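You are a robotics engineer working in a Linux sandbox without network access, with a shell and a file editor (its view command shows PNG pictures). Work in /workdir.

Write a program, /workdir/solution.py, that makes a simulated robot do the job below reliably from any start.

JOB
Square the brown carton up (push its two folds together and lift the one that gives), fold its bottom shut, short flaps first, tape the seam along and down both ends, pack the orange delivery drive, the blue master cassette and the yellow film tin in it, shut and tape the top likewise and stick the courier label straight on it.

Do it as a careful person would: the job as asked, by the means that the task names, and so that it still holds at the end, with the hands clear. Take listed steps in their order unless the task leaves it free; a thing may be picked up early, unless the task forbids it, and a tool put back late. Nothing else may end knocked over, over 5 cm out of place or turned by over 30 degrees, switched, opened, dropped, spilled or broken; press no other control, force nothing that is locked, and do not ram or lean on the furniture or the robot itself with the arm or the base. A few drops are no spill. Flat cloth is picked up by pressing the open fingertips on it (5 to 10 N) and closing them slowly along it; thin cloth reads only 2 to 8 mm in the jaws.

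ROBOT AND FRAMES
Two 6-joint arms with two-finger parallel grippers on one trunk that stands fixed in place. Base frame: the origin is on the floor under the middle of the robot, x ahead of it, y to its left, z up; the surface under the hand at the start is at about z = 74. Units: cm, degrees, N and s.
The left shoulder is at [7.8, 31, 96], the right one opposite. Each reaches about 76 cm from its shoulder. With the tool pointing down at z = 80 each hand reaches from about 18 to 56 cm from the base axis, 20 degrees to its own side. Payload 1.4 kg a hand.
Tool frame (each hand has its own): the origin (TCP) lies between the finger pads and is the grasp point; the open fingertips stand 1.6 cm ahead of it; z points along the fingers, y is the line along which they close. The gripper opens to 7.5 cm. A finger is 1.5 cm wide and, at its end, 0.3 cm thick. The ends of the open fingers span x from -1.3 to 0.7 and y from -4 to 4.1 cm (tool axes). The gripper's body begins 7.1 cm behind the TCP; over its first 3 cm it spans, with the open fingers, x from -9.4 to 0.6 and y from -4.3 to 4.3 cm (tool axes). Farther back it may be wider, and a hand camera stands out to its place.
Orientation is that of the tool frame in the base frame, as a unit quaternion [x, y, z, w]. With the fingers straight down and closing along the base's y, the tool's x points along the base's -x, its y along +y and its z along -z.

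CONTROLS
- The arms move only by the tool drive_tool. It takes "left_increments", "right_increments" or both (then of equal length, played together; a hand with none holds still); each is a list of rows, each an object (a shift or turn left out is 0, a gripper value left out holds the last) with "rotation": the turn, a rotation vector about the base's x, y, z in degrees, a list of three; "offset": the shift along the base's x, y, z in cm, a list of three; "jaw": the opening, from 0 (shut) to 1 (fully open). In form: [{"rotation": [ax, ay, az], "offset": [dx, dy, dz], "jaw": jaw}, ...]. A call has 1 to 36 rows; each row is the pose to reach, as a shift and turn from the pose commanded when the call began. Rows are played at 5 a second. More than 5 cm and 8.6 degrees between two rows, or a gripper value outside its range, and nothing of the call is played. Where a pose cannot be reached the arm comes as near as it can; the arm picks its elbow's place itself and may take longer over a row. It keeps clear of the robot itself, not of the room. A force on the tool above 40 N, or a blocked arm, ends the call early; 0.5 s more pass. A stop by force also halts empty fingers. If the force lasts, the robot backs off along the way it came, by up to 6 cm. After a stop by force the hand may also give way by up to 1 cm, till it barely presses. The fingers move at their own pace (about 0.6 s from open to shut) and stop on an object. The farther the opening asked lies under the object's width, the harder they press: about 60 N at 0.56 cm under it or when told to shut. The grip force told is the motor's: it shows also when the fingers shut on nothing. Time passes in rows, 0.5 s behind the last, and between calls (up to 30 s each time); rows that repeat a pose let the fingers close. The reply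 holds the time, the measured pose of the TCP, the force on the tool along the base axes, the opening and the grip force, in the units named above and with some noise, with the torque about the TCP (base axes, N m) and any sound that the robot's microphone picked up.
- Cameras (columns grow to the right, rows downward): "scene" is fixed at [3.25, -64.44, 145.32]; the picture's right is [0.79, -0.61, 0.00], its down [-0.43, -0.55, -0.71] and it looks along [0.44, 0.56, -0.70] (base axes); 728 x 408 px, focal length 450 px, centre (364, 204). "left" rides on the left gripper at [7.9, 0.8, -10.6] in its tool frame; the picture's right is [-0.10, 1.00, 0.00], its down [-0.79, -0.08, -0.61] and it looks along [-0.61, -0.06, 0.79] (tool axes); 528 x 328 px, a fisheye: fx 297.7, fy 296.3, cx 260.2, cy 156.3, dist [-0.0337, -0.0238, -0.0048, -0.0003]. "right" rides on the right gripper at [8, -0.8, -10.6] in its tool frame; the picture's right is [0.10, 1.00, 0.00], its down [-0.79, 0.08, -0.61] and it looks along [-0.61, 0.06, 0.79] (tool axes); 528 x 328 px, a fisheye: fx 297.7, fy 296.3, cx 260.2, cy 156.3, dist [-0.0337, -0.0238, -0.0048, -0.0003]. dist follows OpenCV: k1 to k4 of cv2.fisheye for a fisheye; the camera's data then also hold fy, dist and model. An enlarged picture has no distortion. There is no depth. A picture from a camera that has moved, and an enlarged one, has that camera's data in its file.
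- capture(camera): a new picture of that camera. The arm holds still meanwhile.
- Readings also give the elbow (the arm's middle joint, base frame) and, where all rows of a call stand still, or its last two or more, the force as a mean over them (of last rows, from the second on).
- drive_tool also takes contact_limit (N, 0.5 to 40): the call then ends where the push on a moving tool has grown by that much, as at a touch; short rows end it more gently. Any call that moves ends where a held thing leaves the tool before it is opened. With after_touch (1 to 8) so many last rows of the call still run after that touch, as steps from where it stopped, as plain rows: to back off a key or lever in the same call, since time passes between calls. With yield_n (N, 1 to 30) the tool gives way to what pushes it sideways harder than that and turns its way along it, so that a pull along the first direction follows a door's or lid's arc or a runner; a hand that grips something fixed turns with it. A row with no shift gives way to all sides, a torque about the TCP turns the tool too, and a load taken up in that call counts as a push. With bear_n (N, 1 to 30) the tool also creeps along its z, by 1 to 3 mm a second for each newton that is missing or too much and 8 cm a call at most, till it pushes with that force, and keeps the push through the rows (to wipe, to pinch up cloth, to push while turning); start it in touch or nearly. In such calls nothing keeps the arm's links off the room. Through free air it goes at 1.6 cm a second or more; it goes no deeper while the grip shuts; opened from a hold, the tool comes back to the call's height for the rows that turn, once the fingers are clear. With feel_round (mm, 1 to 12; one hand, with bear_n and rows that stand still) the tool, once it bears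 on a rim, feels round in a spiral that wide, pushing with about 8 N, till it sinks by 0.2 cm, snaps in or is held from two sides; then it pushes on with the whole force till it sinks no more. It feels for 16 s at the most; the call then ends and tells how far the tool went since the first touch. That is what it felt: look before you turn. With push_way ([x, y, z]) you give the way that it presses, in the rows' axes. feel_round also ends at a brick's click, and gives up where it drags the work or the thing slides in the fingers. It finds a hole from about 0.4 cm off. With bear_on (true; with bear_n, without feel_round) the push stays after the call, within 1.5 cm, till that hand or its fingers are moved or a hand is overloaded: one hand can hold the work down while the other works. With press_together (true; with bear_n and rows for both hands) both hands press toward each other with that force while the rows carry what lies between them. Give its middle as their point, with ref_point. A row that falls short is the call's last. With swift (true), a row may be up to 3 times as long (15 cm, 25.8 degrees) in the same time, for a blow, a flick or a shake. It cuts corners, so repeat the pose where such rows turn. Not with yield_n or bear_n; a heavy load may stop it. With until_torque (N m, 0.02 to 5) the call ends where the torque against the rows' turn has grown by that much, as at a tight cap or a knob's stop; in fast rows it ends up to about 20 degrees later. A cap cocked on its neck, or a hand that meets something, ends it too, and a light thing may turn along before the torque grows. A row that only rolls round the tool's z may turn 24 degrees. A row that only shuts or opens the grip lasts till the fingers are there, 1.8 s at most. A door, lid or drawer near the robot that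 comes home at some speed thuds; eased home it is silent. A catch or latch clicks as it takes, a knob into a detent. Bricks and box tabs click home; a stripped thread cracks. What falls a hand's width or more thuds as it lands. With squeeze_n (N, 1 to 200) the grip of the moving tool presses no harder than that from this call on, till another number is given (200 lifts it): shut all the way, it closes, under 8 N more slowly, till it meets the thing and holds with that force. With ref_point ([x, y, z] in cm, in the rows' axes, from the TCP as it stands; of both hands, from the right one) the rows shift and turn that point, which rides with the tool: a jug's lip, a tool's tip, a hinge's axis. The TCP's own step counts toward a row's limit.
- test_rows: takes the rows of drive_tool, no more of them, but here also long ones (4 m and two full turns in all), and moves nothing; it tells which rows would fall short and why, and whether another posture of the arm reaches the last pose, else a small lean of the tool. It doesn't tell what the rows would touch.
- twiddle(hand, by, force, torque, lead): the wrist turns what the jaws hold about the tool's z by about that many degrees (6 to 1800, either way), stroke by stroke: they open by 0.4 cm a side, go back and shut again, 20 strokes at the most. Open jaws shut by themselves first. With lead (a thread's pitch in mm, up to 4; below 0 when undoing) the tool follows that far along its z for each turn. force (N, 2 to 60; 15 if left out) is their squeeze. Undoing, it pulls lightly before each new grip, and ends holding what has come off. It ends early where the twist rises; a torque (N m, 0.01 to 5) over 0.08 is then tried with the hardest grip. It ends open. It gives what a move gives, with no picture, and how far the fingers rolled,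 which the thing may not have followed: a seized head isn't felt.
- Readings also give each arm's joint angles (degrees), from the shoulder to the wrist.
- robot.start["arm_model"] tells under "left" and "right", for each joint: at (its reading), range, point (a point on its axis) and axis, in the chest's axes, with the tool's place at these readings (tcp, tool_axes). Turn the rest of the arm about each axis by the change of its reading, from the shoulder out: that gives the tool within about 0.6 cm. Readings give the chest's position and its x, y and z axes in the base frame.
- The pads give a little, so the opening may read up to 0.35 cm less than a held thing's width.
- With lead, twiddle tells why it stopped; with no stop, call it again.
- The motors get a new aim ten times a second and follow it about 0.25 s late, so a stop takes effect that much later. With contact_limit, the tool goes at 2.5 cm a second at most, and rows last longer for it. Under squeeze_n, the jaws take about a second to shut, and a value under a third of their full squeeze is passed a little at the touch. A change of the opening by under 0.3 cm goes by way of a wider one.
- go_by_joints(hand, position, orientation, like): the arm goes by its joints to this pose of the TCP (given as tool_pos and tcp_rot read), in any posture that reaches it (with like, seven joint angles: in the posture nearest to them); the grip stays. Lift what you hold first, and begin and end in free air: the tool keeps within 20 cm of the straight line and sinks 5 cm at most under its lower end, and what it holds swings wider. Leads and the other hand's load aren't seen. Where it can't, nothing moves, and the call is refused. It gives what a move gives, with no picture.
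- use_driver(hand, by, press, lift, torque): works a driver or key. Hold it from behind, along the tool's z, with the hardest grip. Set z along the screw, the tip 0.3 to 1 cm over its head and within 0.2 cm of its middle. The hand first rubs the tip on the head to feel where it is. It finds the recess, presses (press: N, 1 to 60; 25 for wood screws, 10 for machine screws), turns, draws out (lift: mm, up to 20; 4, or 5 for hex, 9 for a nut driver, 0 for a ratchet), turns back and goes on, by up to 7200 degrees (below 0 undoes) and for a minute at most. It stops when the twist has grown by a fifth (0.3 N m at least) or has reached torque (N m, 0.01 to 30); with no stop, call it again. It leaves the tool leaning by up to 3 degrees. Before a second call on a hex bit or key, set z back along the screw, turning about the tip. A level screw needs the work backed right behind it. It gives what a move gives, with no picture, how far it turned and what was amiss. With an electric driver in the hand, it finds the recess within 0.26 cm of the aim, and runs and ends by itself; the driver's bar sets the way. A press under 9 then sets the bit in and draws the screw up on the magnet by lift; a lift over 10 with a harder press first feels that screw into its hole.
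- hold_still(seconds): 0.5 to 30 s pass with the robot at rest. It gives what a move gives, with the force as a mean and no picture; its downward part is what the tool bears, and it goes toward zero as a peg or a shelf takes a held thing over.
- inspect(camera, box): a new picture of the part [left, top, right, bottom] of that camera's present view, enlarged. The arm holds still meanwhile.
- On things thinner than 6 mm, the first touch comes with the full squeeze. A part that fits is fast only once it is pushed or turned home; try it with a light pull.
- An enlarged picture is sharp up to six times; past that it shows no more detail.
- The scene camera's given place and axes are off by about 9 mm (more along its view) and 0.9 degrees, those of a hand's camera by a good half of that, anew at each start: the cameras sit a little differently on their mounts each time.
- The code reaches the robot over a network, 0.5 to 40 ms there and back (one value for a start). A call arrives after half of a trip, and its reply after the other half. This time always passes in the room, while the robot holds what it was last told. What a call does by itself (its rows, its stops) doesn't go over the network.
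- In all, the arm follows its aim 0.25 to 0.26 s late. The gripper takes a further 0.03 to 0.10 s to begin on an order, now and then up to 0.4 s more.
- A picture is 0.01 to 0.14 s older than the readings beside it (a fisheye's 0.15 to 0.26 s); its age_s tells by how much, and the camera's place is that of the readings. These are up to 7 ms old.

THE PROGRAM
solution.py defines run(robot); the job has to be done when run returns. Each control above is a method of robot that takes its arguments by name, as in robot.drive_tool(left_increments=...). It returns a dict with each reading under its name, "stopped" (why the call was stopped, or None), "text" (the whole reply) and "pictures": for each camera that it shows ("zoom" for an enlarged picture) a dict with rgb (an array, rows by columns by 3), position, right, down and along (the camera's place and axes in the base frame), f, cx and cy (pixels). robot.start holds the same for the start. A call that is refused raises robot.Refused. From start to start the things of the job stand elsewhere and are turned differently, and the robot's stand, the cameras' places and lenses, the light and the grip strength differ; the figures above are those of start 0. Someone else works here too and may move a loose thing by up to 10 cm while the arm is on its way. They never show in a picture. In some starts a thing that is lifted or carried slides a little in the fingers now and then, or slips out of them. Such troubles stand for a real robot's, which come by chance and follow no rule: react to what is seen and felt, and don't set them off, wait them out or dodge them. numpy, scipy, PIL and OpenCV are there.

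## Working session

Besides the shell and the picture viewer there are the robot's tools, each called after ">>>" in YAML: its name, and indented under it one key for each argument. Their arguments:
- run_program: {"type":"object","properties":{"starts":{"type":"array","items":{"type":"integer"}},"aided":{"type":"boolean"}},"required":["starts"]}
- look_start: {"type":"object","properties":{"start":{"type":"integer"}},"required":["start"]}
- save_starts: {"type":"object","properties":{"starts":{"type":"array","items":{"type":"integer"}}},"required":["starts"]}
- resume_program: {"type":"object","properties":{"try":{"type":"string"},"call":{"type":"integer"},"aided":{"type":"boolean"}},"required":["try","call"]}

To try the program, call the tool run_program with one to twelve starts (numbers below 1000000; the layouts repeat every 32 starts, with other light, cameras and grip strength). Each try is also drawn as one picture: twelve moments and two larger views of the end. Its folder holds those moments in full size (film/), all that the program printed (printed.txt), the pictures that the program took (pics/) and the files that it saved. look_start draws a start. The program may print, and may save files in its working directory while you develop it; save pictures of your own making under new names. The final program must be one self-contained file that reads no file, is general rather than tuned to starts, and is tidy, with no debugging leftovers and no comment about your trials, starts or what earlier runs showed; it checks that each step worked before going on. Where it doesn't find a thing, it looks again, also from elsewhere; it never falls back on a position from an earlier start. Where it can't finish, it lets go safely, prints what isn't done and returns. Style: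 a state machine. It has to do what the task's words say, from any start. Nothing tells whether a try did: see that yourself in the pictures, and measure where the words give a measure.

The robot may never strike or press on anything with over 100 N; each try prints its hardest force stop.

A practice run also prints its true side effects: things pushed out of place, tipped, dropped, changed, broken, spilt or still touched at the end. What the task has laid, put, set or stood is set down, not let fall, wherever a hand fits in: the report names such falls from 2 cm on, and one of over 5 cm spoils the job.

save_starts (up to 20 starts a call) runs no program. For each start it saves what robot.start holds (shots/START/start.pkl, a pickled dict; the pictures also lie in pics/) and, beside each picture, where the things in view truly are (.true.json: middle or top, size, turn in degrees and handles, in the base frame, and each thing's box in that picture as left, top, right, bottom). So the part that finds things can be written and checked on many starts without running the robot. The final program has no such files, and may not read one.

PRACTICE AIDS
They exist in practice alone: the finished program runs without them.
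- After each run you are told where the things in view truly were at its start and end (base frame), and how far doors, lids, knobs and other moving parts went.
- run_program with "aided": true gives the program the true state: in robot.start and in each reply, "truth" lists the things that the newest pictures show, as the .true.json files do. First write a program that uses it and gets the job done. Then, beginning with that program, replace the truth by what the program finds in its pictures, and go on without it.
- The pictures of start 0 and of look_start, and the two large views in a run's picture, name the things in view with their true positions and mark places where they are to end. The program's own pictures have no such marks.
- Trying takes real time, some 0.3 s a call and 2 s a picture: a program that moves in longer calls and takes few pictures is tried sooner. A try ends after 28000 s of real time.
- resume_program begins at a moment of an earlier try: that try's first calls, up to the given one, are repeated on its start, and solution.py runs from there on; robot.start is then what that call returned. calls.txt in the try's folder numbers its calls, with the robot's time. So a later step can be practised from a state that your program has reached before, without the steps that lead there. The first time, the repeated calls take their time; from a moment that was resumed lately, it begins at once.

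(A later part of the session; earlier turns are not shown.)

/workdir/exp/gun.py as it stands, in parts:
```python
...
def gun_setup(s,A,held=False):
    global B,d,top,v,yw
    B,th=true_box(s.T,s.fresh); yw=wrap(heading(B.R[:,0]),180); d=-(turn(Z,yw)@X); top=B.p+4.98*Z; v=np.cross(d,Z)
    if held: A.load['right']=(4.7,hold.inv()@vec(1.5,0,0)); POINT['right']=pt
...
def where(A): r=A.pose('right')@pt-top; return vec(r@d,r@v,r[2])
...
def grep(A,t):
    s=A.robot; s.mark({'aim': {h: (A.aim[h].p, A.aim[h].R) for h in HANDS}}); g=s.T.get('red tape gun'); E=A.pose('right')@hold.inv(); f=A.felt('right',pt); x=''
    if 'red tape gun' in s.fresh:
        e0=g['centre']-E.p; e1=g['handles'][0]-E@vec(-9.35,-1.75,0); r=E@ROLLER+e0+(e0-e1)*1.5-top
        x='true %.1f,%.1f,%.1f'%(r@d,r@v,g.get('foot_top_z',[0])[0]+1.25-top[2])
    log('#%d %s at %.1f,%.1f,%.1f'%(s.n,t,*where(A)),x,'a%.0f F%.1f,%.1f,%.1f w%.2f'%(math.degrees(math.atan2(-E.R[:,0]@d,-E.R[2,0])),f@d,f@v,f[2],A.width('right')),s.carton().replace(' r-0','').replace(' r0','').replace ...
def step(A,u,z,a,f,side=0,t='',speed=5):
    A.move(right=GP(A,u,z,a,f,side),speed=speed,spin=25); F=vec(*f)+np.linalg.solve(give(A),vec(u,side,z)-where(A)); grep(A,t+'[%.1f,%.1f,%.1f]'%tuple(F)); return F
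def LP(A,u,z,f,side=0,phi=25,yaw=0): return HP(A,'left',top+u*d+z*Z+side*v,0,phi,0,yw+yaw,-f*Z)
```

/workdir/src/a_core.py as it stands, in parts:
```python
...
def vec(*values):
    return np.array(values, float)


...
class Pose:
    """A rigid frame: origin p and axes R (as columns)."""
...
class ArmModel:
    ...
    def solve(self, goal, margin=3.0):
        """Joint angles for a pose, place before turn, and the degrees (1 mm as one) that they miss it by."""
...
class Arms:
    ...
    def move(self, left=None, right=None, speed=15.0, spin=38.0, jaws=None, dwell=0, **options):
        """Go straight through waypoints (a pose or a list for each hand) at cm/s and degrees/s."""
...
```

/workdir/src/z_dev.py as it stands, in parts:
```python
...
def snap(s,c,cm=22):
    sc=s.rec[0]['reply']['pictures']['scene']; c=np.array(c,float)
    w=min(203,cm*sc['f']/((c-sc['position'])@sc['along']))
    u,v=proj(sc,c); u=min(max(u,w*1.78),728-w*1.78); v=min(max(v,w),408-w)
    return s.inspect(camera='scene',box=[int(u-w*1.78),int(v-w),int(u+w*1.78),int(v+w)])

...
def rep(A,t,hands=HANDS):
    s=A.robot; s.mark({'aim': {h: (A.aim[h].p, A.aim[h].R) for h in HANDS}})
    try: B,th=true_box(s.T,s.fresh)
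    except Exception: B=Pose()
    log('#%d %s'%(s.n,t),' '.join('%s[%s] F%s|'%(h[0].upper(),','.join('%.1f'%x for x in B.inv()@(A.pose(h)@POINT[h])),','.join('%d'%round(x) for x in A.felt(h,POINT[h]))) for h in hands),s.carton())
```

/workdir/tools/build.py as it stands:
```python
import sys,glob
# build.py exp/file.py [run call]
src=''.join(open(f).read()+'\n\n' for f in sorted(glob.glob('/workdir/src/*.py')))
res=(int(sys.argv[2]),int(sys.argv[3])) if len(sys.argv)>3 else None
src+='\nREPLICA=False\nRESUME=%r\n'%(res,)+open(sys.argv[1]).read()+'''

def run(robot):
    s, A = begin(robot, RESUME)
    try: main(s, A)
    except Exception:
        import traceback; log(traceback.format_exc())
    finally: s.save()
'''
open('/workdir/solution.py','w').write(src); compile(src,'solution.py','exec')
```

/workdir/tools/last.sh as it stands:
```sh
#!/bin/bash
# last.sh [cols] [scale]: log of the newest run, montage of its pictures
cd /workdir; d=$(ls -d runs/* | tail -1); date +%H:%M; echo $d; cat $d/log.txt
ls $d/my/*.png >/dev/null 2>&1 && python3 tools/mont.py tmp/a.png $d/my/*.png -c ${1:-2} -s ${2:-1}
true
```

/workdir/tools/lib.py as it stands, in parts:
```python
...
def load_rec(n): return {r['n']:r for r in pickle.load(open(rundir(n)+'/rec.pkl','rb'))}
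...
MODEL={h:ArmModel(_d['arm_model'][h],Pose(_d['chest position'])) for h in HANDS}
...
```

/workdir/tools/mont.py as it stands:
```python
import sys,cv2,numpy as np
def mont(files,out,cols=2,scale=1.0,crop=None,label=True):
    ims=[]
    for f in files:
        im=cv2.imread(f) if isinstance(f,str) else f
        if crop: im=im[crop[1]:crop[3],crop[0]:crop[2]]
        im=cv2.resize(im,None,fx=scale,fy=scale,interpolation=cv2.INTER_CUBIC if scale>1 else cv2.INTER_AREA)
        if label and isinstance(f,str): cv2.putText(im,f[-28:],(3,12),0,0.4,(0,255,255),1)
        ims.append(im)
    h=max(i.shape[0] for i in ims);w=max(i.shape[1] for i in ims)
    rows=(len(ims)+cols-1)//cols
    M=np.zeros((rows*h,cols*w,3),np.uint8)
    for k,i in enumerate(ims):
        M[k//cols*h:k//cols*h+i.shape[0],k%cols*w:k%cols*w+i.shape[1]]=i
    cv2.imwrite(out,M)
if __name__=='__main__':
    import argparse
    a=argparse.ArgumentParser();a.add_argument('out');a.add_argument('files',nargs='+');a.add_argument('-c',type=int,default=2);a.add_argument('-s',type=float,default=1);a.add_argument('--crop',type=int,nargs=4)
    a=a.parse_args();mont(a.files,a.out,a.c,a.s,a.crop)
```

>>> resume_program:
  try: "028_start7"
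  call: 111
  aided: true

```text
start 7: the program ran to its end; ended at 179 s after 15 calls; force stops 0; side effects: cc gun is still touched; picture: runs/029_start7/film.png
truly, at the start (base frame, cm): brown carton middle [38.5, -2.8, 74.2], turned -79.0 degrees; orange delivery drive middle [51.6, 28.0, 75.0], turned -88.0 degrees; brown carton inside top [34.4, -3.6, 80.8], turned -79.0 degrees; blue master cassette middle [37.4, 24.3, 74.8], turned -139.0 degrees; yellow film tin middle [60.0, 6.1, 75.0], turned -176.0 degrees; courier label middle [59.3, 22.2, 81.5], turned -86.0 degrees; brown carton front bottom flap middle [30.5, -4.3, 74.2], turned to 0.0 degrees (shut 90.0, open 0.0); brown carton back bottom flap middle [32.9, -17.1, 75.0], turned to 0.0 degrees (shut 90.0, open 0.0); brown carton left bottom flap middle [30.2, -0.8, 74.8], turned to 0.0 degrees (shut 90.0, open 0.0); brown carton back wall middle [40.9, -15.5, 75.0], turned to 178.0 degrees (shut 90.0, open 0.0); brown carton left wall middle [37.8, 0.7, 74.8], turned to 2.0 degrees (shut 90.0, open 0.0); brown carton right bottom flap middle [34.0, -20.4, 74.4], turned to -0.0 degrees (shut 90.0, open 0.0); brown carton right wall middle [41.6, -19.0, 74.4], turned to 2.0 degrees (shut 90.0, open 0.0); brown carton front top flap middle [46.5, -1.2, 74.2], turned to 0.0 degrees (shut 90.0, open 0.0); brown carton left top flap middle [45.4, 2.1, 74.8], turned to 0.0 degrees (shut 90.0, open 0.0); brown carton back top flap middle [48.9, -14.0, 75.0], turned to 0.0 degrees (shut 90.0, open 0.0)
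truly, at the end (base frame, cm): brown carton middle [46.8, -2.0, 85.4], turned 160.0 degrees; orange delivery drive middle [51.6, 28.0, 75.0], turned -88.0 degrees; brown carton inside top [44.4, -8.3, 89.6], turned 160.0 degrees; blue master cassette middle [37.4, 24.3, 74.8], turned -139.0 degrees; yellow film tin middle [60.0, 6.1, 75.0], turned -176.0 degrees; courier label middle [59.3, 22.2, 81.5], turned -86.0 degrees; red tape gun middle [51.7, -10.8, 106.4], turned -24.0 degrees; brown carton front bottom flap middle [45.6, -5.2, 90.3], turned to 88.9 degrees (shut 90.0, open 0.0); brown carton right bottom flap middle [37.7, -5.9, 89.8], turned to 90.0 degrees (shut 90.0, open 0.0); brown carton left bottom flap middle [50.7, -10.5, 89.8], turned to 90.0 degrees (shut 90.0, open 0.0); brown carton back bottom flap middle [42.8, -11.3, 90.2], turned to 90.4 degrees (shut 90.0, open 0.0); brown carton right wall middle [34.6, -4.7, 85.4], turned to 87.5 degrees (shut 90.0, open 0.0); brown carton front top flap middle [46.8, -2.0, 77.3], turned to -0.2 degrees (shut 90.0, open 0.0); brown carton left wall middle [53.7, -11.8, 85.4], turned to 87.5 degrees (shut 90.0, open 0.0); brown carton back wall middle [41.6, -14.4, 85.4], turned to 92.5 degrees (shut 90.0, open 0.0); brown carton right top flap middle [34.6, -4.7, 77.7], turned to -0.0 degrees (shut 90.0, open 0.0)
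truly, parts that move: brown carton front bottom flap turns from 90 (shut) to 0 (open) degrees: 0 at the start, 0 to 88.9 on the way, 88.9 at the end; brown carton back bottom flap turns from 90 (shut) to 0 (open) degrees: 0 at the start, 0 to 90.4 on the way, 90.4 at the end; brown carton left bottom flap turns from 90 (shut) to 0 (open) degrees: 0 at the start, 0 to 90.6 on the way, 90 at the end; brown carton back wall turns from 90 (shut) to 0 (open) degrees: 178 at the start, 92.5 to 178 on the way, 92.5 at the end; brown carton left wall turns from 90 (shut) to 0 (open) degrees: 2 at the start, 2 to 87.5 on the way, 87.5 at the end; brown carton right bottom flap turns from 90 (shut) to 0 (open) degrees: -0 at the start, -0 to 90.4 on the way, 90 at the end; brown carton right wall turns from 90 (shut) to 0 (open) degrees: 2 at the start, 2 to 87.5 on the way, 87.5 at the end; brown carton front top flap turns from 90 (shut) to 0 (open) degrees: 0 at the start, -0.3 to 0.8 on the way, -0.2 at the end
```

```bash
cd /workdir && tools/last.sh 2 0.9
```

```text
04:47
runs/029_start7
#112 z0[3.3,0.3,-1.1] at -11.8,0.2,0.3 true -11.7,0.2,-0.0 a5 F-3.5,-0.2,1.3 w2.19 box 44.2,-8.2,85.4 y-110 th88 bot 90/90/87/90
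  #113 heard: rip
#113 ease[1.0,0.1,-1.4] at -11.8,0.5,1.1 true -11.3,0.6,0.6 a5 F-0.9,-0.3,1.4 w2.19 box 44.2,-8.2,85.4 y-110 th88 bot 90/90/87/90
#114 over[0.4,0.1,-0.3] at -9.9,0.2,1.2 true -9.9,0.9,2.0 a5 F-0.2,-0.2,0.2 w2.19 box 44.2,-8.2,85.4 y-110 th88 bot 90/90/87/90
#115 over[0.4,-0.2,-0.2] at -9.5,0.5,1.9 true -8.9,0.5,1.5 a5 F-0.2,0.2,0.2 w2.19 box 44.2,-8.2,85.4 y-110 th88 bot 90/90/87/90
#116 over[0.4,-0.5,0.4] at -8.8,0.5,2.1 true -8.1,0.7,1.7 a4 F-0.1,0.5,-0.3 w2.19 box 44.2,-8.2,85.4 y-110 th88 bot 90/90/87/90
  #118 heard: rip
#118 down[0.1,0.1,-3.8] at -8.3,0.2,1.8 true -7.9,0.5,1.5 a7 F0.1,-0.1,3.8 w2.19 box 44.2,-8.2,85.4 y-110 th88 bot 90/90/87/90
#119 down[0.1,-0.1,-7.0] at -8.2,0.1,1.4 true -7.7,0.4,1.3 a7 F-0.2,0.3,7.0 w2.19 box 44.2,-8.2,85.4 y-110 th88 bot 90/90/88/90
#120 u-7[0.3,-0.2,-7.1] at -7.5,0.2,1.6 true -7.0,0.5,1.2 a11 F-0.2,0.2,7.1 w2.19 box 44.2,-8.2,85.4 y-110 th88 bot 90/90/88/90
  #121 heard: rip
#121 u-5[0.5,-0.1,-6.9] at -5.4,-0.1,1.6 true -4.9,0.1,1.2 a10 F-0.4,0.2,6.9 w2.19 box 44.1,-8.2,85.4 y-110 th88 bot 90/90/88/90
#123 left off at -5.3,-0.1,1.6 true -5.1,0.1,1.2 a10 F-0.4,0.2,6.9 w2.19 box 44.2,-8.2,85.4 y-110 th88 bot 90/90/88/90
```

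View /workdir/tmp/a.png

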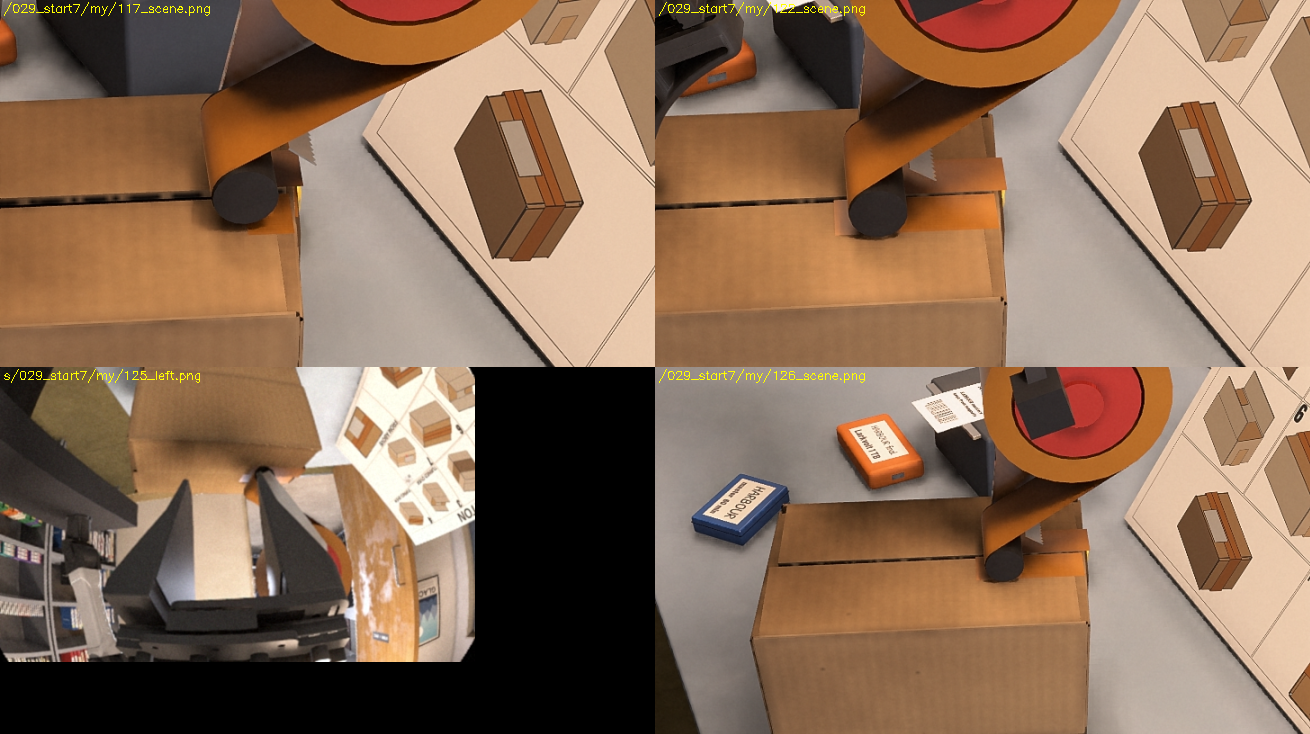

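```bash
cd /workdir
cat exp/gun.py - > exp/e19.py <<'EOF'
def main(s,A):
    gun_setup(s,A,True); F=vec(0.4,0,0)
    A.move(left=LP(A,-2,5,0,8,40,-70),jaws={'left':1}); A.move(left=[LP(A,-2,0.4,0,5,40,-70),LP(A,-2,0.4,18,5,40,-70)],speed=6); rep(A,'left on',['left'])
    for u,a in ((-3,15),(-1,20),(1,25),(3,30),(5,35),(7,40),(8.5,45),(9.5,50)): F=np.clip(step(A,u,where(A)[2],a,(F[0],F[1],-6),t='u%d'%u),-4,4)
    snap(s,top+3*d,12)
    step(A,10.2,1.4,52,(0.2,F[1],-1),t='ease')
    step(A,12.2,1.0,55,(0,F[1],0),t='out')
    step(A,12.2,-1.0,55,(0,F[1],0),t='dn'); snap(s,top+10*d,9)
    for f in (1.5,3,4.5): F=np.clip(step(A,11.6,-1,55,(-f,F[1],0),t='f%.1f'%f),-4,4)
    for z in (-2,-3,-4,-5): F=np.clip(step(A,where(A)[0],z,55,(-4.5,F[1],F[2]),t='z%d'%z),-4,4)
    snap(s,top+10*d,9)
    for a in (48,41,34,27,20): F=np.clip(step(A,where(A)[0],-5,a,(-4.5,F[1],F[2]),t='a%d'%a),-4,4)
    snap(s,top+10*d,9)
    step(A,16,-5,30,(0,0,0),t='away'); snap(s,top+10*d,9)
EOF
python3 tools/build.py exp/e19.py 29 123
```

```text
(no output)
```

>>> resume_program:
  try: "029_start7"
  call: 123
  aided: true

```text
start 7: the program ran to its end; ended at 214 s after 31 calls; force stops 0; side effects: cc carton front bottom is still touched; cc gun is still touched; picture: runs/030_start7/film.png
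truly, at the start (base frame, cm): brown carton middle [38.5, -2.8, 74.2], turned -79.0 degrees; orange delivery drive middle [51.6, 28.0, 75.0], turned -88.0 degrees; brown carton inside top [34.4, -3.6, 80.8], turned -79.0 degrees; blue master cassette middle [37.4, 24.3, 74.8], turned -139.0 degrees; yellow film tin middle [60.0, 6.1, 75.0], turned -176.0 degrees; courier label middle [59.3, 22.2, 81.5], turned -86.0 degrees; brown carton front bottom flap middle [30.5, -4.3, 74.2], turned to 0.0 degrees (shut 90.0, open 0.0); brown carton back bottom flap middle [32.9, -17.1, 75.0], turned to 0.0 degrees (shut 90.0, open 0.0); brown carton left bottom flap middle [30.2, -0.8, 74.8], turned to 0.0 degrees (shut 90.0, open 0.0); brown carton back wall middle [40.9, -15.5, 75.0], turned to 178.0 degrees (shut 90.0, open 0.0); brown carton left wall middle [37.8, 0.7, 74.8], turned to 2.0 degrees (shut 90.0, open 0.0); brown carton right bottom flap middle [34.0, -20.4, 74.4], turned to -0.0 degrees (shut 90.0, open 0.0); brown carton right wall middle [41.6, -19.0, 74.4], turned to 2.0 degrees (shut 90.0, open 0.0); brown carton front top flap middle [46.5, -1.2, 74.2], turned to 0.0 degrees (shut 90.0, open 0.0); brown carton left top flap middle [45.4, 2.1, 74.8], turned to 0.0 degrees (shut 90.0, open 0.0); brown carton back top flap middle [48.9, -14.0, 75.0], turned to 0.0 degrees (shut 90.0, open 0.0)
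truly, at the end (base frame, cm): brown carton middle [45.5, -2.2, 85.4], turned 164.0 degrees; orange delivery drive middle [51.6, 28.0, 75.0], turned -88.0 degrees; brown carton inside top [43.7, -8.6, 89.6], turned 164.0 degrees; blue master cassette middle [37.4, 24.3, 74.8], turned -139.0 degrees; yellow film tin middle [60.0, 6.1, 75.0], turned -176.0 degrees; courier label middle [59.3, 22.2, 81.5], turned -86.0 degrees; brown carton front bottom flap middle [44.6, -5.3, 90.3], turned to 89.1 degrees (shut 90.0, open 0.0); red tape gun middle [27.5, -2.8, 100.3], turned -38.0 degrees; brown carton left bottom flap middle [50.1, -10.3, 89.8], turned to 89.9 degrees (shut 90.0, open 0.0); brown carton back bottom flap middle [42.2, -11.7, 90.2], turned to 90.2 degrees (shut 90.0, open 0.0); brown carton right bottom flap middle [36.8, -6.7, 89.8], turned to 89.9 degrees (shut 90.0, open 0.0); brown carton left wall middle [53.2, -11.3, 85.4], turned to 87.5 degrees (shut 90.0, open 0.0); brown carton front top flap middle [45.5, -2.2, 77.3], turned to 1.4 degrees (shut 90.0, open 0.0); brown carton back wall middle [41.3, -14.8, 85.4], turned to 92.5 degrees (shut 90.0, open 0.0); brown carton right wall middle [33.6, -5.7, 85.4], turned to 87.5 degrees (shut 90.0, open 0.0); brown carton left top flap middle [53.2, -11.3, 77.7], turned to -0.0 degrees (shut 90.0, open 0.0)
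truly, parts that move: brown carton front bottom flap turns from 90 (shut) to 0 (open) degrees: 0 at the start, 0 to 89.1 on the way, 89.1 at the end; brown carton back bottom flap turns from 90 (shut) to 0 (open) degrees: 0 at the start, 0 to 90.5 on the way, 90.2 at the end; brown carton left bottom flap turns from 90 (shut) to 0 (open) degrees: 0 at the start, 0 to 91 on the way, 89.9 at the end; brown carton back wall turns from 90 (shut) to 0 (open) degrees: 178 at the start, 92.5 to 178 on the way, 92.5 at the end; brown carton left wall turns from 90 (shut) to 0 (open) degrees: 2 at the start, 2 to 87.5 on the way, 87.5 at the end; brown carton right bottom flap turns from 90 (shut) to 0 (open) degrees: -0 at the start, -0 to 91.1 on the way, 89.9 at the end; brown carton right wall turns from 90 (shut) to 0 (open) degrees: 2 at the start, 2 to 87.5 on the way, 87.5 at the end; brown carton front top flap turns from 90 (shut) to 0 (open) degrees: 0 at the start, -9.5 to 1.9 on the way, 1.4 at the end
```

```bash
cd /workdir && tools/last.sh 3 0.7
```

```text
04:51
runs/030_start7
#125 left on L[1.7,-5.6,-5.3] F0,1,19| box 44.1,-8.3,85.4 y-110 r0 p180 th88 bot 90/90/89/90
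  #126 heard: rip
#126 u-3[0.5,0.1,-6.3] at -3.3,0.1,1.9 true -3.1,0.1,1.1 a15 F-0.3,-0.1,6.4 w2.19 box 44.1,-8.3,85.4 y-110 th88 bot 90/90/89/90
  #127 heard: rip
#127 u-1[1.1,-0.1,-5.7] at -1.9,0.0,2.2 true -2.0,-0.1,1.0 a21 F-0.8,-0.0,6.1 w2.19 box 44.1,-8.3,85.4 y-110 th88 bot 89/89/89/90
#128 u1[5.6,-1.9,-2.2] at -2.5,-0.4,2.7 true -2.9,-0.6,1.2 a28 F-4.0,0.7,4.5 w2.19 box 44.1,-8.5,85.4 y-110 th88 bot 89/89/89/90
#129 u3[10.4,-3.1,-1.4] at -1.1,-2.2,3.0 true -2.2,-2.4,1.7 a32 F-7.2,0.7,5.8 w2.19 box 42.3,-9.1,85.3 y-112 th88 bot 89/89/89/90
#130 u5[1.4,0.1,-8.8] at 5.7,-2.2,2.0 true 4.8,-2.4,0.6 a33 F-0.6,-0.9,10.4 w2.19 box 41.7,-8.4,85.4 y-112 th88 bot 91/91/89/90
#131 u7[0.8,1.8,-7.5] at 6.2,-1.2,2.1 true 5.5,-2.1,0.6 a40 F-0.2,-2.0,7.8 w2.19 box 41.7,-8.4,85.4 y-112 th88 bot 91/91/89/90
#132 u8[-0.5,3.2,-7.2] at 8.4,-0.5,2.1 true 7.4,-1.8,0.5 a45 F1.1,-3.6,7.7 w2.19 box 41.8,-8.3,85.4 y-112 th88 bot 90/91/89/90
#133 u9[-0.4,3.2,-5.9] at 9.5,-0.1,2.0 true 8.3,-1.9,0.6 a50 F0.6,-3.3,5.7 w2.19 box 41.8,-8.2,85.4 y-112 th88 bot 90/91/89/90
  #135 heard: snap
#135 ease[1.3,-1.2,0.1] at 12.4,3.5,2.4 true 11.4,2.0,0.8 a49 F0.1,-0.1,0.9 w2.19 box 41.8,-8.2,85.4 y-112 th88 bot 90/90/89/90
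#136 out[0.7,-0.5,0.3] at 14.3,3.0,1.7 true 13.3,1.8,0.4 a52 F0.2,-0.1,0.2 w2.19 box 41.8,-8.2,85.4 y-112 th88 bot 90/90/89/90
#137 dn[0.6,-1.5,-0.2] at 15.1,4.1,0.5 true 14.0,3.0,-0.7 a51 F2.1,-0.7,2.3 w2.19 box 41.8,-8.2,85.4 y-112 th88 bot 90/90/89/90
#139 f1.5[-2.3,-0.4,-0.3] at 15.0,4.1,0.0 true 14.0,3.0,-1.3 a51 F5.3,-2.5,3.0 w2.19 box 41.8,-8.2,85.4 y-112 th88 bot 90/90/89/90
#140 f3.0[-5.5,-2.0,-1.3] at 14.9,3.6,-0.2 true 14.0,3.0,-1.3 a51 F7.7,-0.2,3.4 w2.19 box 41.8,-8.3,85.4 y-112 th88 bot 90/90/89/90
#141 f4.5[-8.3,-0.5,-2.8] at 13.2,1.8,-0.3 true 12.6,1.4,-1.3 a53 F8.4,0.4,2.9 w2.19 box 43.3,-8.9,85.4 y-106 th88 bot 90/90/89/90
#142 z-2[-5.5,-0.8,-5.3] at 13.5,1.2,-0.6 true 12.5,0.8,-1.4 a55 F4.6,1.3,4.6 w2.19 box 43.3,-8.9,85.4 y-106 th88 bot 90/90/89/90
#143 z-3[-7.5,0.6,-8.9] at 13.6,1.2,-0.9 true 12.6,0.7,-1.4 a55 F7.4,-0.8,8.5 w2.19 box 43.3,-8.9,85.4 y-106 th88 bot 90/90/89/90
#144 z-4[-7.1,1.3,-10.1] at 13.7,1.6,-0.9 true 12.7,0.8,-1.4 a56 F8.0,-2.2,10.4 w2.19 box 43.4,-8.7,85.4 y-106 th88 bot 90/90/89/90
#145 z-5[-7.3,1.8,-11.5] at 13.8,2.1,-1.1 true 12.7,1.1,-1.4 a56 F9.2,-3.6,12.0 w2.19 box 43.4,-8.6,85.4 y-106 th88 bot 90/89/89/90
#147 a48[-4.4,0.1,-9.5] at 13.7,3.0,-0.6 true 12.6,1.3,-1.2 a50 F7.6,-3.4,12.2 w2.19 box 43.4,-8.6,85.4 y-106 th88 bot 89/89/89/90
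#148 a41[-4.7,-0.9,-8.9] at 13.5,3.7,-0.1 true 12.6,1.4,-1.1 a43 F7.5,-2.8,12.0 w2.19 box 43.4,-8.5,85.4 y-106 th88 bot 89/89/89/90
#149 a34[-5.6,-0.7,-9.2] at 13.2,4.2,0.4 true 12.5,1.4,-0.9 a36 F7.8,-2.8,12.4 w2.19 box 43.4,-8.5,85.4 y-106 th88 bot 89/89/89/90
#150 a27[-5.2,-1.2,-8.2] at 12.7,4.7,0.6 true 12.3,1.3,-0.7 a30 F7.3,-2.7,11.9 w2.19 box 43.4,-8.5,85.4 y-106 th88 bot 89/89/89/90
#151 a20[-6.2,-0.4,-9.9] at 12.2,4.9,1.0 true 12.0,1.2,-0.5 a23 F7.8,-3.5,13.7 w2.19 box 43.5,-8.5,85.4 y-106 th88 bot 89/89/89/90
#153 away[1.4,-1.7,0.3] at 15.3,1.4,-3.6 true 14.4,-2.7,-5.2 a31 F-1.2,1.7,0.3 w2.19 box 43.4,-8.5,85.4 y-106 th88 bot 89/89/89/90
```

View /workdir/tmp/a.png

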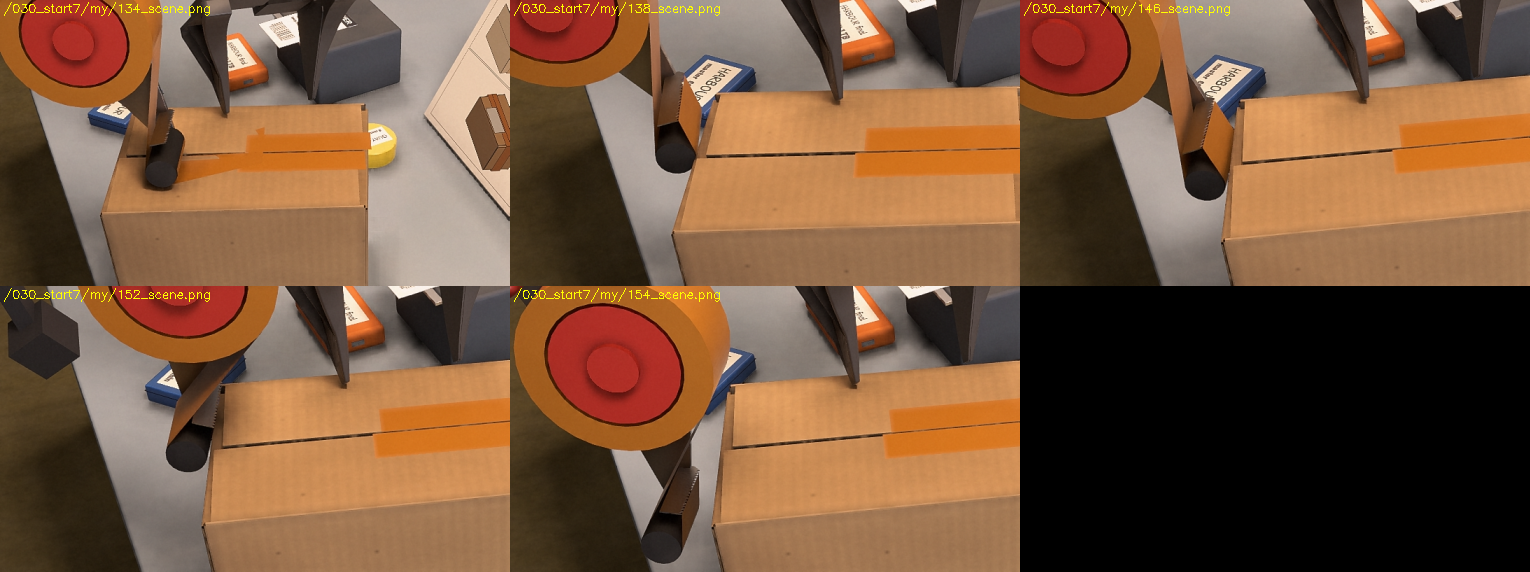

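```bash
cd /workdir && cat > tmp/an.py <<'EOF'
exec(open('/workdir/tools/lib.py').read())
rec=load_rec(30); M=MODEL['right']
for n in (127,128,133,136,137,139,140,141,143,145,148,151,153):
    r=rec[n]; q=np.array(r['reply']['right_joint angles'])[M.USED]; qc=M.solve(Pose(*r['state']['aim']['right']))[0]; print(n,q,'tau',((qc-q)*M.STIFFNESS/100).round(1),r['reply']['right_force'],r['reply']['right_wrist_torque'],r['reply']['left_force'])
EOF
python3 tmp/an.py; python3 - <<'EOF'
import cv2,numpy as np
a=cv2.imread('/workdir/runs/030_start7/film.png')[600:]; b=cv2.imread('/workdir/runs/030_start7/my/146_scene.png')[:400,:640]; c=cv2.imread('/workdir/runs/030_start7/my/152_scene.png')[:400,:640]
cv2.imwrite('/workdir/tmp/a.png',np.vstack([a,np.hstack([b,c])]))
EOF
```

```text
127 [ 24.6  -5.5  96.3  30.7  61.5 -39.8] tau [ 0.8  0.3  0.9  0.5 -0.2  0.1] [4.8, -0.3, 3.6] [0.11, -0.06, 0.01] [0.9, 0.1, 17.6]
128 [ 31.1 -12.1 105.   23.9  73.1 -39.6] tau [ 1.9 -1.   0.5  1.2 -1.   0.4] [9.2, 0.0, 1.7] [0.08, -0.44, -0.13] [-1.5, 1.3, 18.9]
133 [ 80.  -27.6 132.6   7.4 122.2 -41.1] tau [ 0.9  0.3  0.  -0.7 -0.7  0.4] [-0.4, -2.4, 0.2] [-0.45, -0.21, -0.3] [0.0, 0.8, 20.0]
136 [ 92.  -23.5 136.3  -3.6 131.5 -41.4] tau [ 0.1 -0.9 -1.2 -0.7  0.3 -0.4] [1.3, -1.4, -4.4] [0.02, 0.31, 0.05] [0.3, 0.6, 19.3]
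137 [ 92.4 -22.8 140.  -10.6 131.1 -41.4] tau [-0.4 -0.3 -0.8 -0.4  0.4 -0.4] [-0.3, 0.2, -1.6] [0.07, 0.32, 0.01] [-0.9, -0.1, 19.6]
139 [ 91.7 -22.9 140.6 -10.7 130.  -41.3] tau [-1.9 -1.  -0.8 -0.3  0.7 -0.8] [-3.6, 1.3, -2.9] [0.18, 0.55, 0.06] [0.3, -0.6, 19.5]
140 [ 91.7 -23.3 140.6  -9.4 130.1 -40.7] tau [-3.  -0.2  0.4  0.4  1.6 -1.2] [-6.3, 2.5, -2.0] [0.43, 0.94, 0.09] [0.4, 0.0, 19.5]
141 [ 91.2 -23.4 141.   -7.4 132.1 -41.6] tau [-3.   0.1  0.4  0.5  1.9 -1.3] [-9.6, 1.0, -3.3] [0.57, 1.06, 0.03] [-0.3, -1.6, 17.2]
143 [ 95.2 -20.  142.5 -11.6 138.3 -41.9] tau [-2.4  1.5  2.3  0.7  0.8 -0.1] [-4.7, 3.3, 2.0] [0.25, -0.14, 0.19] [0.2, -1.3, 18.4]
145 [ 95.9 -18.  144.9 -19.3 139.9 -43.6] tau [-2.5  2.2  2.8  0.7  0.2  0.3] [-9.7, 0.2, 6.6] [-0.23, -0.39, -0.35] [0.4, 1.0, 19.8]
148 [ 82.2 -27.5 137.9  -4.  121.4 -35. ] tau [-3.2  1.9  2.7  1.1  0.6 -0.2] [-9.8, 0.1, 6.0] [-0.07, 0.18, -0.18] [0.0, 0.3, 18.7]
151 [ 50.9 -27.8 125.1  10.3  81.2 -26.6] tau [-2.5  4.3  2.2  0.7  1.6 -1.1] [-10.0, 0.9, 11.2] [-0.08, 1.25, -0.06] [0.4, 1.7, 18.3]
153 [ 72.7 -28.5 133.6   8.4 108.1 -26.2] tau [ 0.1 -0.4 -2.4 -0.3  0.1 -0.1] [0.0, -0.6, -3.7] [0.14, 0.13, -0.01] [1.0, -0.5, 19.0]
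```

View /workdir/tmp/a.png

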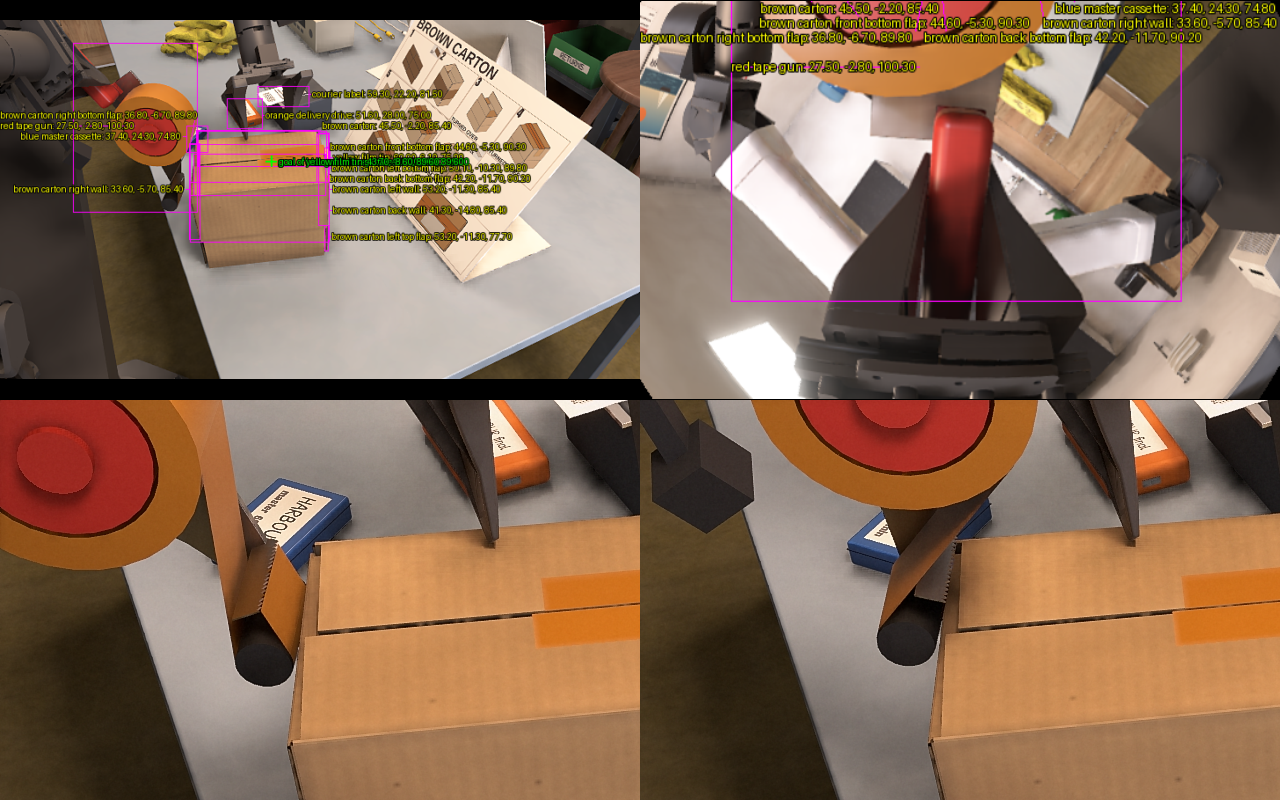

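```bash
cd /workdir
sed -i "s/g.get('foot_top_z',\[0\])\[0\]+1.25-top\[2\]/r[2]/" exp/gun.py
cat exp/gun.py - > exp/e19.py <<'EOF'
def main(s,A):
    gun_setup(s,A,True); F=vec(0.4,0,0); c=lambda F:np.clip(F,-1.2,1.2)
    A.move(left=LP(A,-5,7,0,9,55,-70),jaws={'left':1}); s.inspect(camera='left',box=[150,20,370,157])
    for u,a in ((-2,15),(1,22),(4,30),(6,38),(7,45),(8,52),(9,60)): F=c(step(A,u,where(A)[2],a,(0.4,F[1],-6),t='u%d'%u))
    A.move(left=[LP(A,-3,4,0,0,35,-70),LP(A,-3,0.4,0,0,35,-70),LP(A,-3,0.4,18,0,35,-70)],speed=8); rep(A,'left on',['left'])
    snap(s,top+3*d,12)
    step(A,10.0,1.6,62,(0.2,0,-1),t='ease')
    step(A,12.8,1.0,65,(0,0,0),t='out')
    step(A,12.8,-2.0,65,(0,0,0),t='dn'); snap(s,top+10*d,9)
    for f in (1.5,3,4.5): F=c(step(A,12,-2,65,(-f,0,0),t='f%.1f'%f))
    for z in (-3,-4,-5): F=c(step(A,where(A)[0],z,65,(-4.5,F[1],F[2]),t='z%d'%z))
    snap(s,top+10*d,9)
    for a in (55,45,38,31,24): F=c(step(A,where(A)[0],-5,a,(-4.5,F[1],F[2]),t='a%d'%a))
    snap(s,top+10*d,9)
    step(A,16,-5,30,(0,0,0),t='away'); snap(s,top+10*d,9)
EOF
python3 tools/build.py exp/e19.py 29 123
```

```text
(no output)
```

>>> resume_program:
  try: "029_start7"
  call: 123
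  aided: true

```text
start 7: the program ran to its end; ended at 212 s after 30 calls; force stops 0; side effects: cc carton front bottom is still touched; cc gun is still touched; picture: runs/031_start7/film.png
truly, at the start (base frame, cm): brown carton middle [38.5, -2.8, 74.2], turned -79.0 degrees; orange delivery drive middle [51.6, 28.0, 75.0], turned -88.0 degrees; brown carton inside top [34.4, -3.6, 80.8], turned -79.0 degrees; blue master cassette middle [37.4, 24.3, 74.8], turned -139.0 degrees; yellow film tin middle [60.0, 6.1, 75.0], turned -176.0 degrees; courier label middle [59.3, 22.2, 81.5], turned -86.0 degrees; brown carton front bottom flap middle [30.5, -4.3, 74.2], turned to 0.0 degrees (shut 90.0, open 0.0); brown carton back bottom flap middle [32.9, -17.1, 75.0], turned to 0.0 degrees (shut 90.0, open 0.0); brown carton left bottom flap middle [30.2, -0.8, 74.8], turned to 0.0 degrees (shut 90.0, open 0.0); brown carton back wall middle [40.9, -15.5, 75.0], turned to 178.0 degrees (shut 90.0, open 0.0); brown carton left wall middle [37.8, 0.7, 74.8], turned to 2.0 degrees (shut 90.0, open 0.0); brown carton right bottom flap middle [34.0, -20.4, 74.4], turned to -0.0 degrees (shut 90.0, open 0.0); brown carton right wall middle [41.6, -19.0, 74.4], turned to 2.0 degrees (shut 90.0, open 0.0); brown carton front top flap middle [46.5, -1.2, 74.2], turned to 0.0 degrees (shut 90.0, open 0.0); brown carton left top flap middle [45.4, 2.1, 74.8], turned to 0.0 degrees (shut 90.0, open 0.0); brown carton back top flap middle [48.9, -14.0, 75.0], turned to 0.0 degrees (shut 90.0, open 0.0)
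truly, at the end (base frame, cm): brown carton middle [46.8, -1.9, 85.4], turned 160.0 degrees; orange delivery drive middle [51.6, 28.0, 75.0], turned -88.0 degrees; brown carton inside top [44.5, -8.2, 89.6], turned 160.0 degrees; blue master cassette middle [37.4, 24.3, 74.8], turned -139.0 degrees; yellow film tin middle [60.0, 6.1, 75.0], turned -176.0 degrees; courier label middle [59.3, 22.2, 81.5], turned -86.0 degrees; brown carton front bottom flap middle [45.7, -5.1, 90.2], turned to 89.3 degrees (shut 90.0, open 0.0); brown carton left bottom flap middle [50.7, -10.4, 89.8], turned to 89.7 degrees (shut 90.0, open 0.0); brown carton back bottom flap middle [42.8, -11.2, 90.2], turned to 90.1 degrees (shut 90.0, open 0.0); red tape gun middle [27.2, -2.2, 99.9], turned -35.0 degrees; brown carton left wall middle [53.8, -11.7, 85.4], turned to 87.5 degrees (shut 90.0, open 0.0); brown carton right bottom flap middle [37.7, -5.8, 89.8], turned to 89.7 degrees (shut 90.0, open 0.0); brown carton back wall middle [41.7, -14.3, 85.4], turned to 92.5 degrees (shut 90.0, open 0.0); brown carton right wall middle [34.7, -4.6, 85.4], turned to 87.5 degrees (shut 90.0, open 0.0); brown carton front top flap middle [46.8, -2.0, 77.3], turned to 0.7 degrees (shut 90.0, open 0.0); brown carton left top flap middle [53.8, -11.7, 77.6], turned to -0.0 degrees (shut 90.0, open 0.0)
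truly, parts that move: brown carton front bottom flap turns from 90 (shut) to 0 (open) degrees: 0 at the start, 0 to 89.3 on the way, 89.3 at the end; brown carton back bottom flap turns from 90 (shut) to 0 (open) degrees: 0 at the start, 0 to 90.4 on the way, 90.1 at the end; brown carton left bottom flap turns from 90 (shut) to 0 (open) degrees: 0 at the start, 0 to 90.3 on the way, 89.7 at the end; brown carton back wall turns from 90 (shut) to 0 (open) degrees: 178 at the start, 92.5 to 178 on the way, 92.5 at the end; brown carton left wall turns from 90 (shut) to 0 (open) degrees: 2 at the start, 2 to 87.5 on the way, 87.5 at the end; brown carton right bottom flap turns from 90 (shut) to 0 (open) degrees: -0 at the start, -0 to 90.3 on the way, 89.7 at the end; brown carton right wall turns from 90 (shut) to 0 (open) degrees: 2 at the start, 2 to 87.5 on the way, 87.5 at the end; brown carton front top flap turns from 90 (shut) to 0 (open) degrees: 0 at the start, -0.4 to 1 on the way, 0.7 at the end
```

```bash
cd /workdir && tools/last.sh 3 0.7
```

```text
04:54
runs/031_start7
  #126 heard: rip
#126 u-2[0.3,0.1,-6.5] at -2.1,0.2,1.9 true -2.0,0.2,1.1 a15 F-0.2,0.1,6.4 w2.19 box 44.2,-8.2,85.4 y-110 th88 bot 90/90/88/90
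  #127 heard: rip
#127 u1[0.6,-0.4,-5.8] at 0.8,0.5,2.2 true 0.9,0.4,1.2 a22 F-0.4,0.3,5.9 w2.19 box 44.2,-8.2,85.4 y-110 th88 bot 90/90/88/90
  #128 heard: rip
#128 u4[0.3,-0.4,-6.2] at 4.0,0.2,2.4 true 3.6,-0.0,1.3 a30 F-0.1,0.4,6.3 w2.19 box 44.2,-8.2,85.4 y-110 th88 bot 90/90/88/90
  #129 heard: rip
#129 u6[0.0,-0.2,-6.4] at 6.1,0.0,2.4 true 5.3,-0.1,1.6 a37 F0.3,-0.1,6.8 w2.19 box 44.2,-8.2,85.4 y-110 th88 bot 89/89/88/90
#130 u7[-0.1,0.1,-6.2] at 7.2,0.0,2.3 true 6.3,0.1,1.5 a44 F0.6,-0.4,6.5 w2.19 box 44.2,-8.2,85.4 y-110 th88 bot 89/89/88/90
  #131 heard: rip
#131 u8[-1.6,1.3,-7.0] at 8.5,0.2,2.1 true 7.5,0.4,1.7 a51 F2.1,-1.6,7.2 w2.19 box 44.2,-8.2,85.4 y-110 th88 bot 89/89/89/90
  #132 heard: rip
#132 u9[0.3,-0.3,-5.4] at 10.3,1.5,1.9 true 9.4,2.0,1.6 a57 F0.8,-0.7,5.8 w2.19 box 44.2,-8.2,85.4 y-110 th88 bot 89/89/89/90
#133 left on L[2.7,-0.3,-5.5] F-1,1,19| box 44.1,-8.3,85.4 y-110 r0 p180 th88 bot 89/89/89/90
#135 ease[0.6,-0.6,-1.4] at 10.0,0.4,2.0 true 9.2,1.1,1.5 a62 F-1.7,1.3,0.2 w2.19 box 44.1,-8.3,85.4 y-110 th88 bot 89/89/89/90
#136 out[0.4,-0.5,-0.3] at 12.7,0.1,1.3 true 11.9,1.3,1.0 a65 F-1.8,0.9,-1.1 w2.19 box 44.1,-8.3,85.4 y-110 th88 bot 89/89/89/90
  #137 heard: rip
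#137 dn[-1.8,0.5,-2.3] at 13.0,0.5,-1.1 true 12.1,1.6,-1.2 a65 F0.6,-0.3,0.8 w2.19 box 44.2,-8.2,85.4 y-110 th88 bot 89/89/89/90
#139 f1.5[-6.4,2.3,-3.6] at 12.8,0.9,-1.0 true 12.2,2.1,-1.2 a65 F6.0,-1.8,3.8 w2.19 box 44.2,-8.1,85.4 y-110 th88 bot 89/89/89/90
#140 f3.0[-7.7,2.2,-3.4] at 12.8,0.9,-1.1 true 12.0,2.1,-1.2 a65 F6.5,-1.5,2.9 w2.19 box 44.2,-8.1,85.4 y-110 th88 bot 89/89/89/90
#141 f4.5[-9.1,2.2,-3.4] at 12.7,0.8,-1.1 true 12.0,2.3,-0.9 a65 F8.5,-1.7,3.4 w2.19 box 44.2,-8.1,85.4 y-110 th88 bot 89/89/89/90
#142 z-3[-5.6,0.6,-4.7] at 12.8,1.0,-1.2 true 12.1,2.2,-1.0 a66 F3.4,0.6,3.3 w2.19 box 44.2,-8.1,85.4 y-110 th88 bot 89/89/89/90
#143 z-4[-7.2,0.9,-6.9] at 12.8,0.8,-1.4 true 12.0,2.1,-1.2 a67 F6.2,-0.4,5.9 w2.19 box 44.2,-8.2,85.4 y-110 th88 bot 89/89/89/90
#144 z-5[-8.0,1.2,-8.6] at 12.8,1.2,-1.6 true 12.1,2.1,-1.1 a68 F7.3,-0.9,7.8 w2.19 box 44.2,-8.1,85.4 y-110 th88 bot 89/89/89/90
#146 a55[-6.3,0.8,-8.2] at 12.9,2.4,-0.8 true 12.0,2.3,-0.8 a57 F7.2,-1.6,8.6 w2.19 box 44.2,-8.1,85.4 y-110 th88 bot 89/89/89/90
#147 a45[-3.7,-1.4,-5.8] at 12.6,3.6,-0.0 true 11.7,2.4,-0.3 a47 F6.4,-1.5,8.5 w2.19 box 44.2,-8.1,85.4 y-110 th88 bot 89/89/89/90
#148 a38[-5.3,-1.6,-6.3] at 12.4,4.1,0.3 true 11.7,2.4,-0.3 a41 F8.2,-2.4,10.2 w2.19 box 44.2,-8.1,85.4 y-110 th88 bot 89/89/89/90
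#149 a31[-4.5,-3.0,-4.7] at 11.9,5.0,0.9 true 11.6,2.4,-0.2 a34 F7.5,-1.8,9.5 w2.19 box 44.2,-8.1,85.4 y-110 th88 bot 89/89/89/90
#150 a24[-5.4,-2.1,-5.5] at 11.3,5.3,1.2 true 11.5,2.3,-0.3 a27 F7.8,-2.5,10.2 w2.19 box 44.2,-8.1,85.4 y-110 th88 bot 89/89/89/90
#152 away[0.9,-1.7,0.7] at 15.9,1.3,-4.1 true 15.1,-1.8,-4.9 a30 F-0.6,1.3,-0.1 w2.19 box 44.2,-8.1,85.4 y-110 th88 bot 89/89/89/90
```

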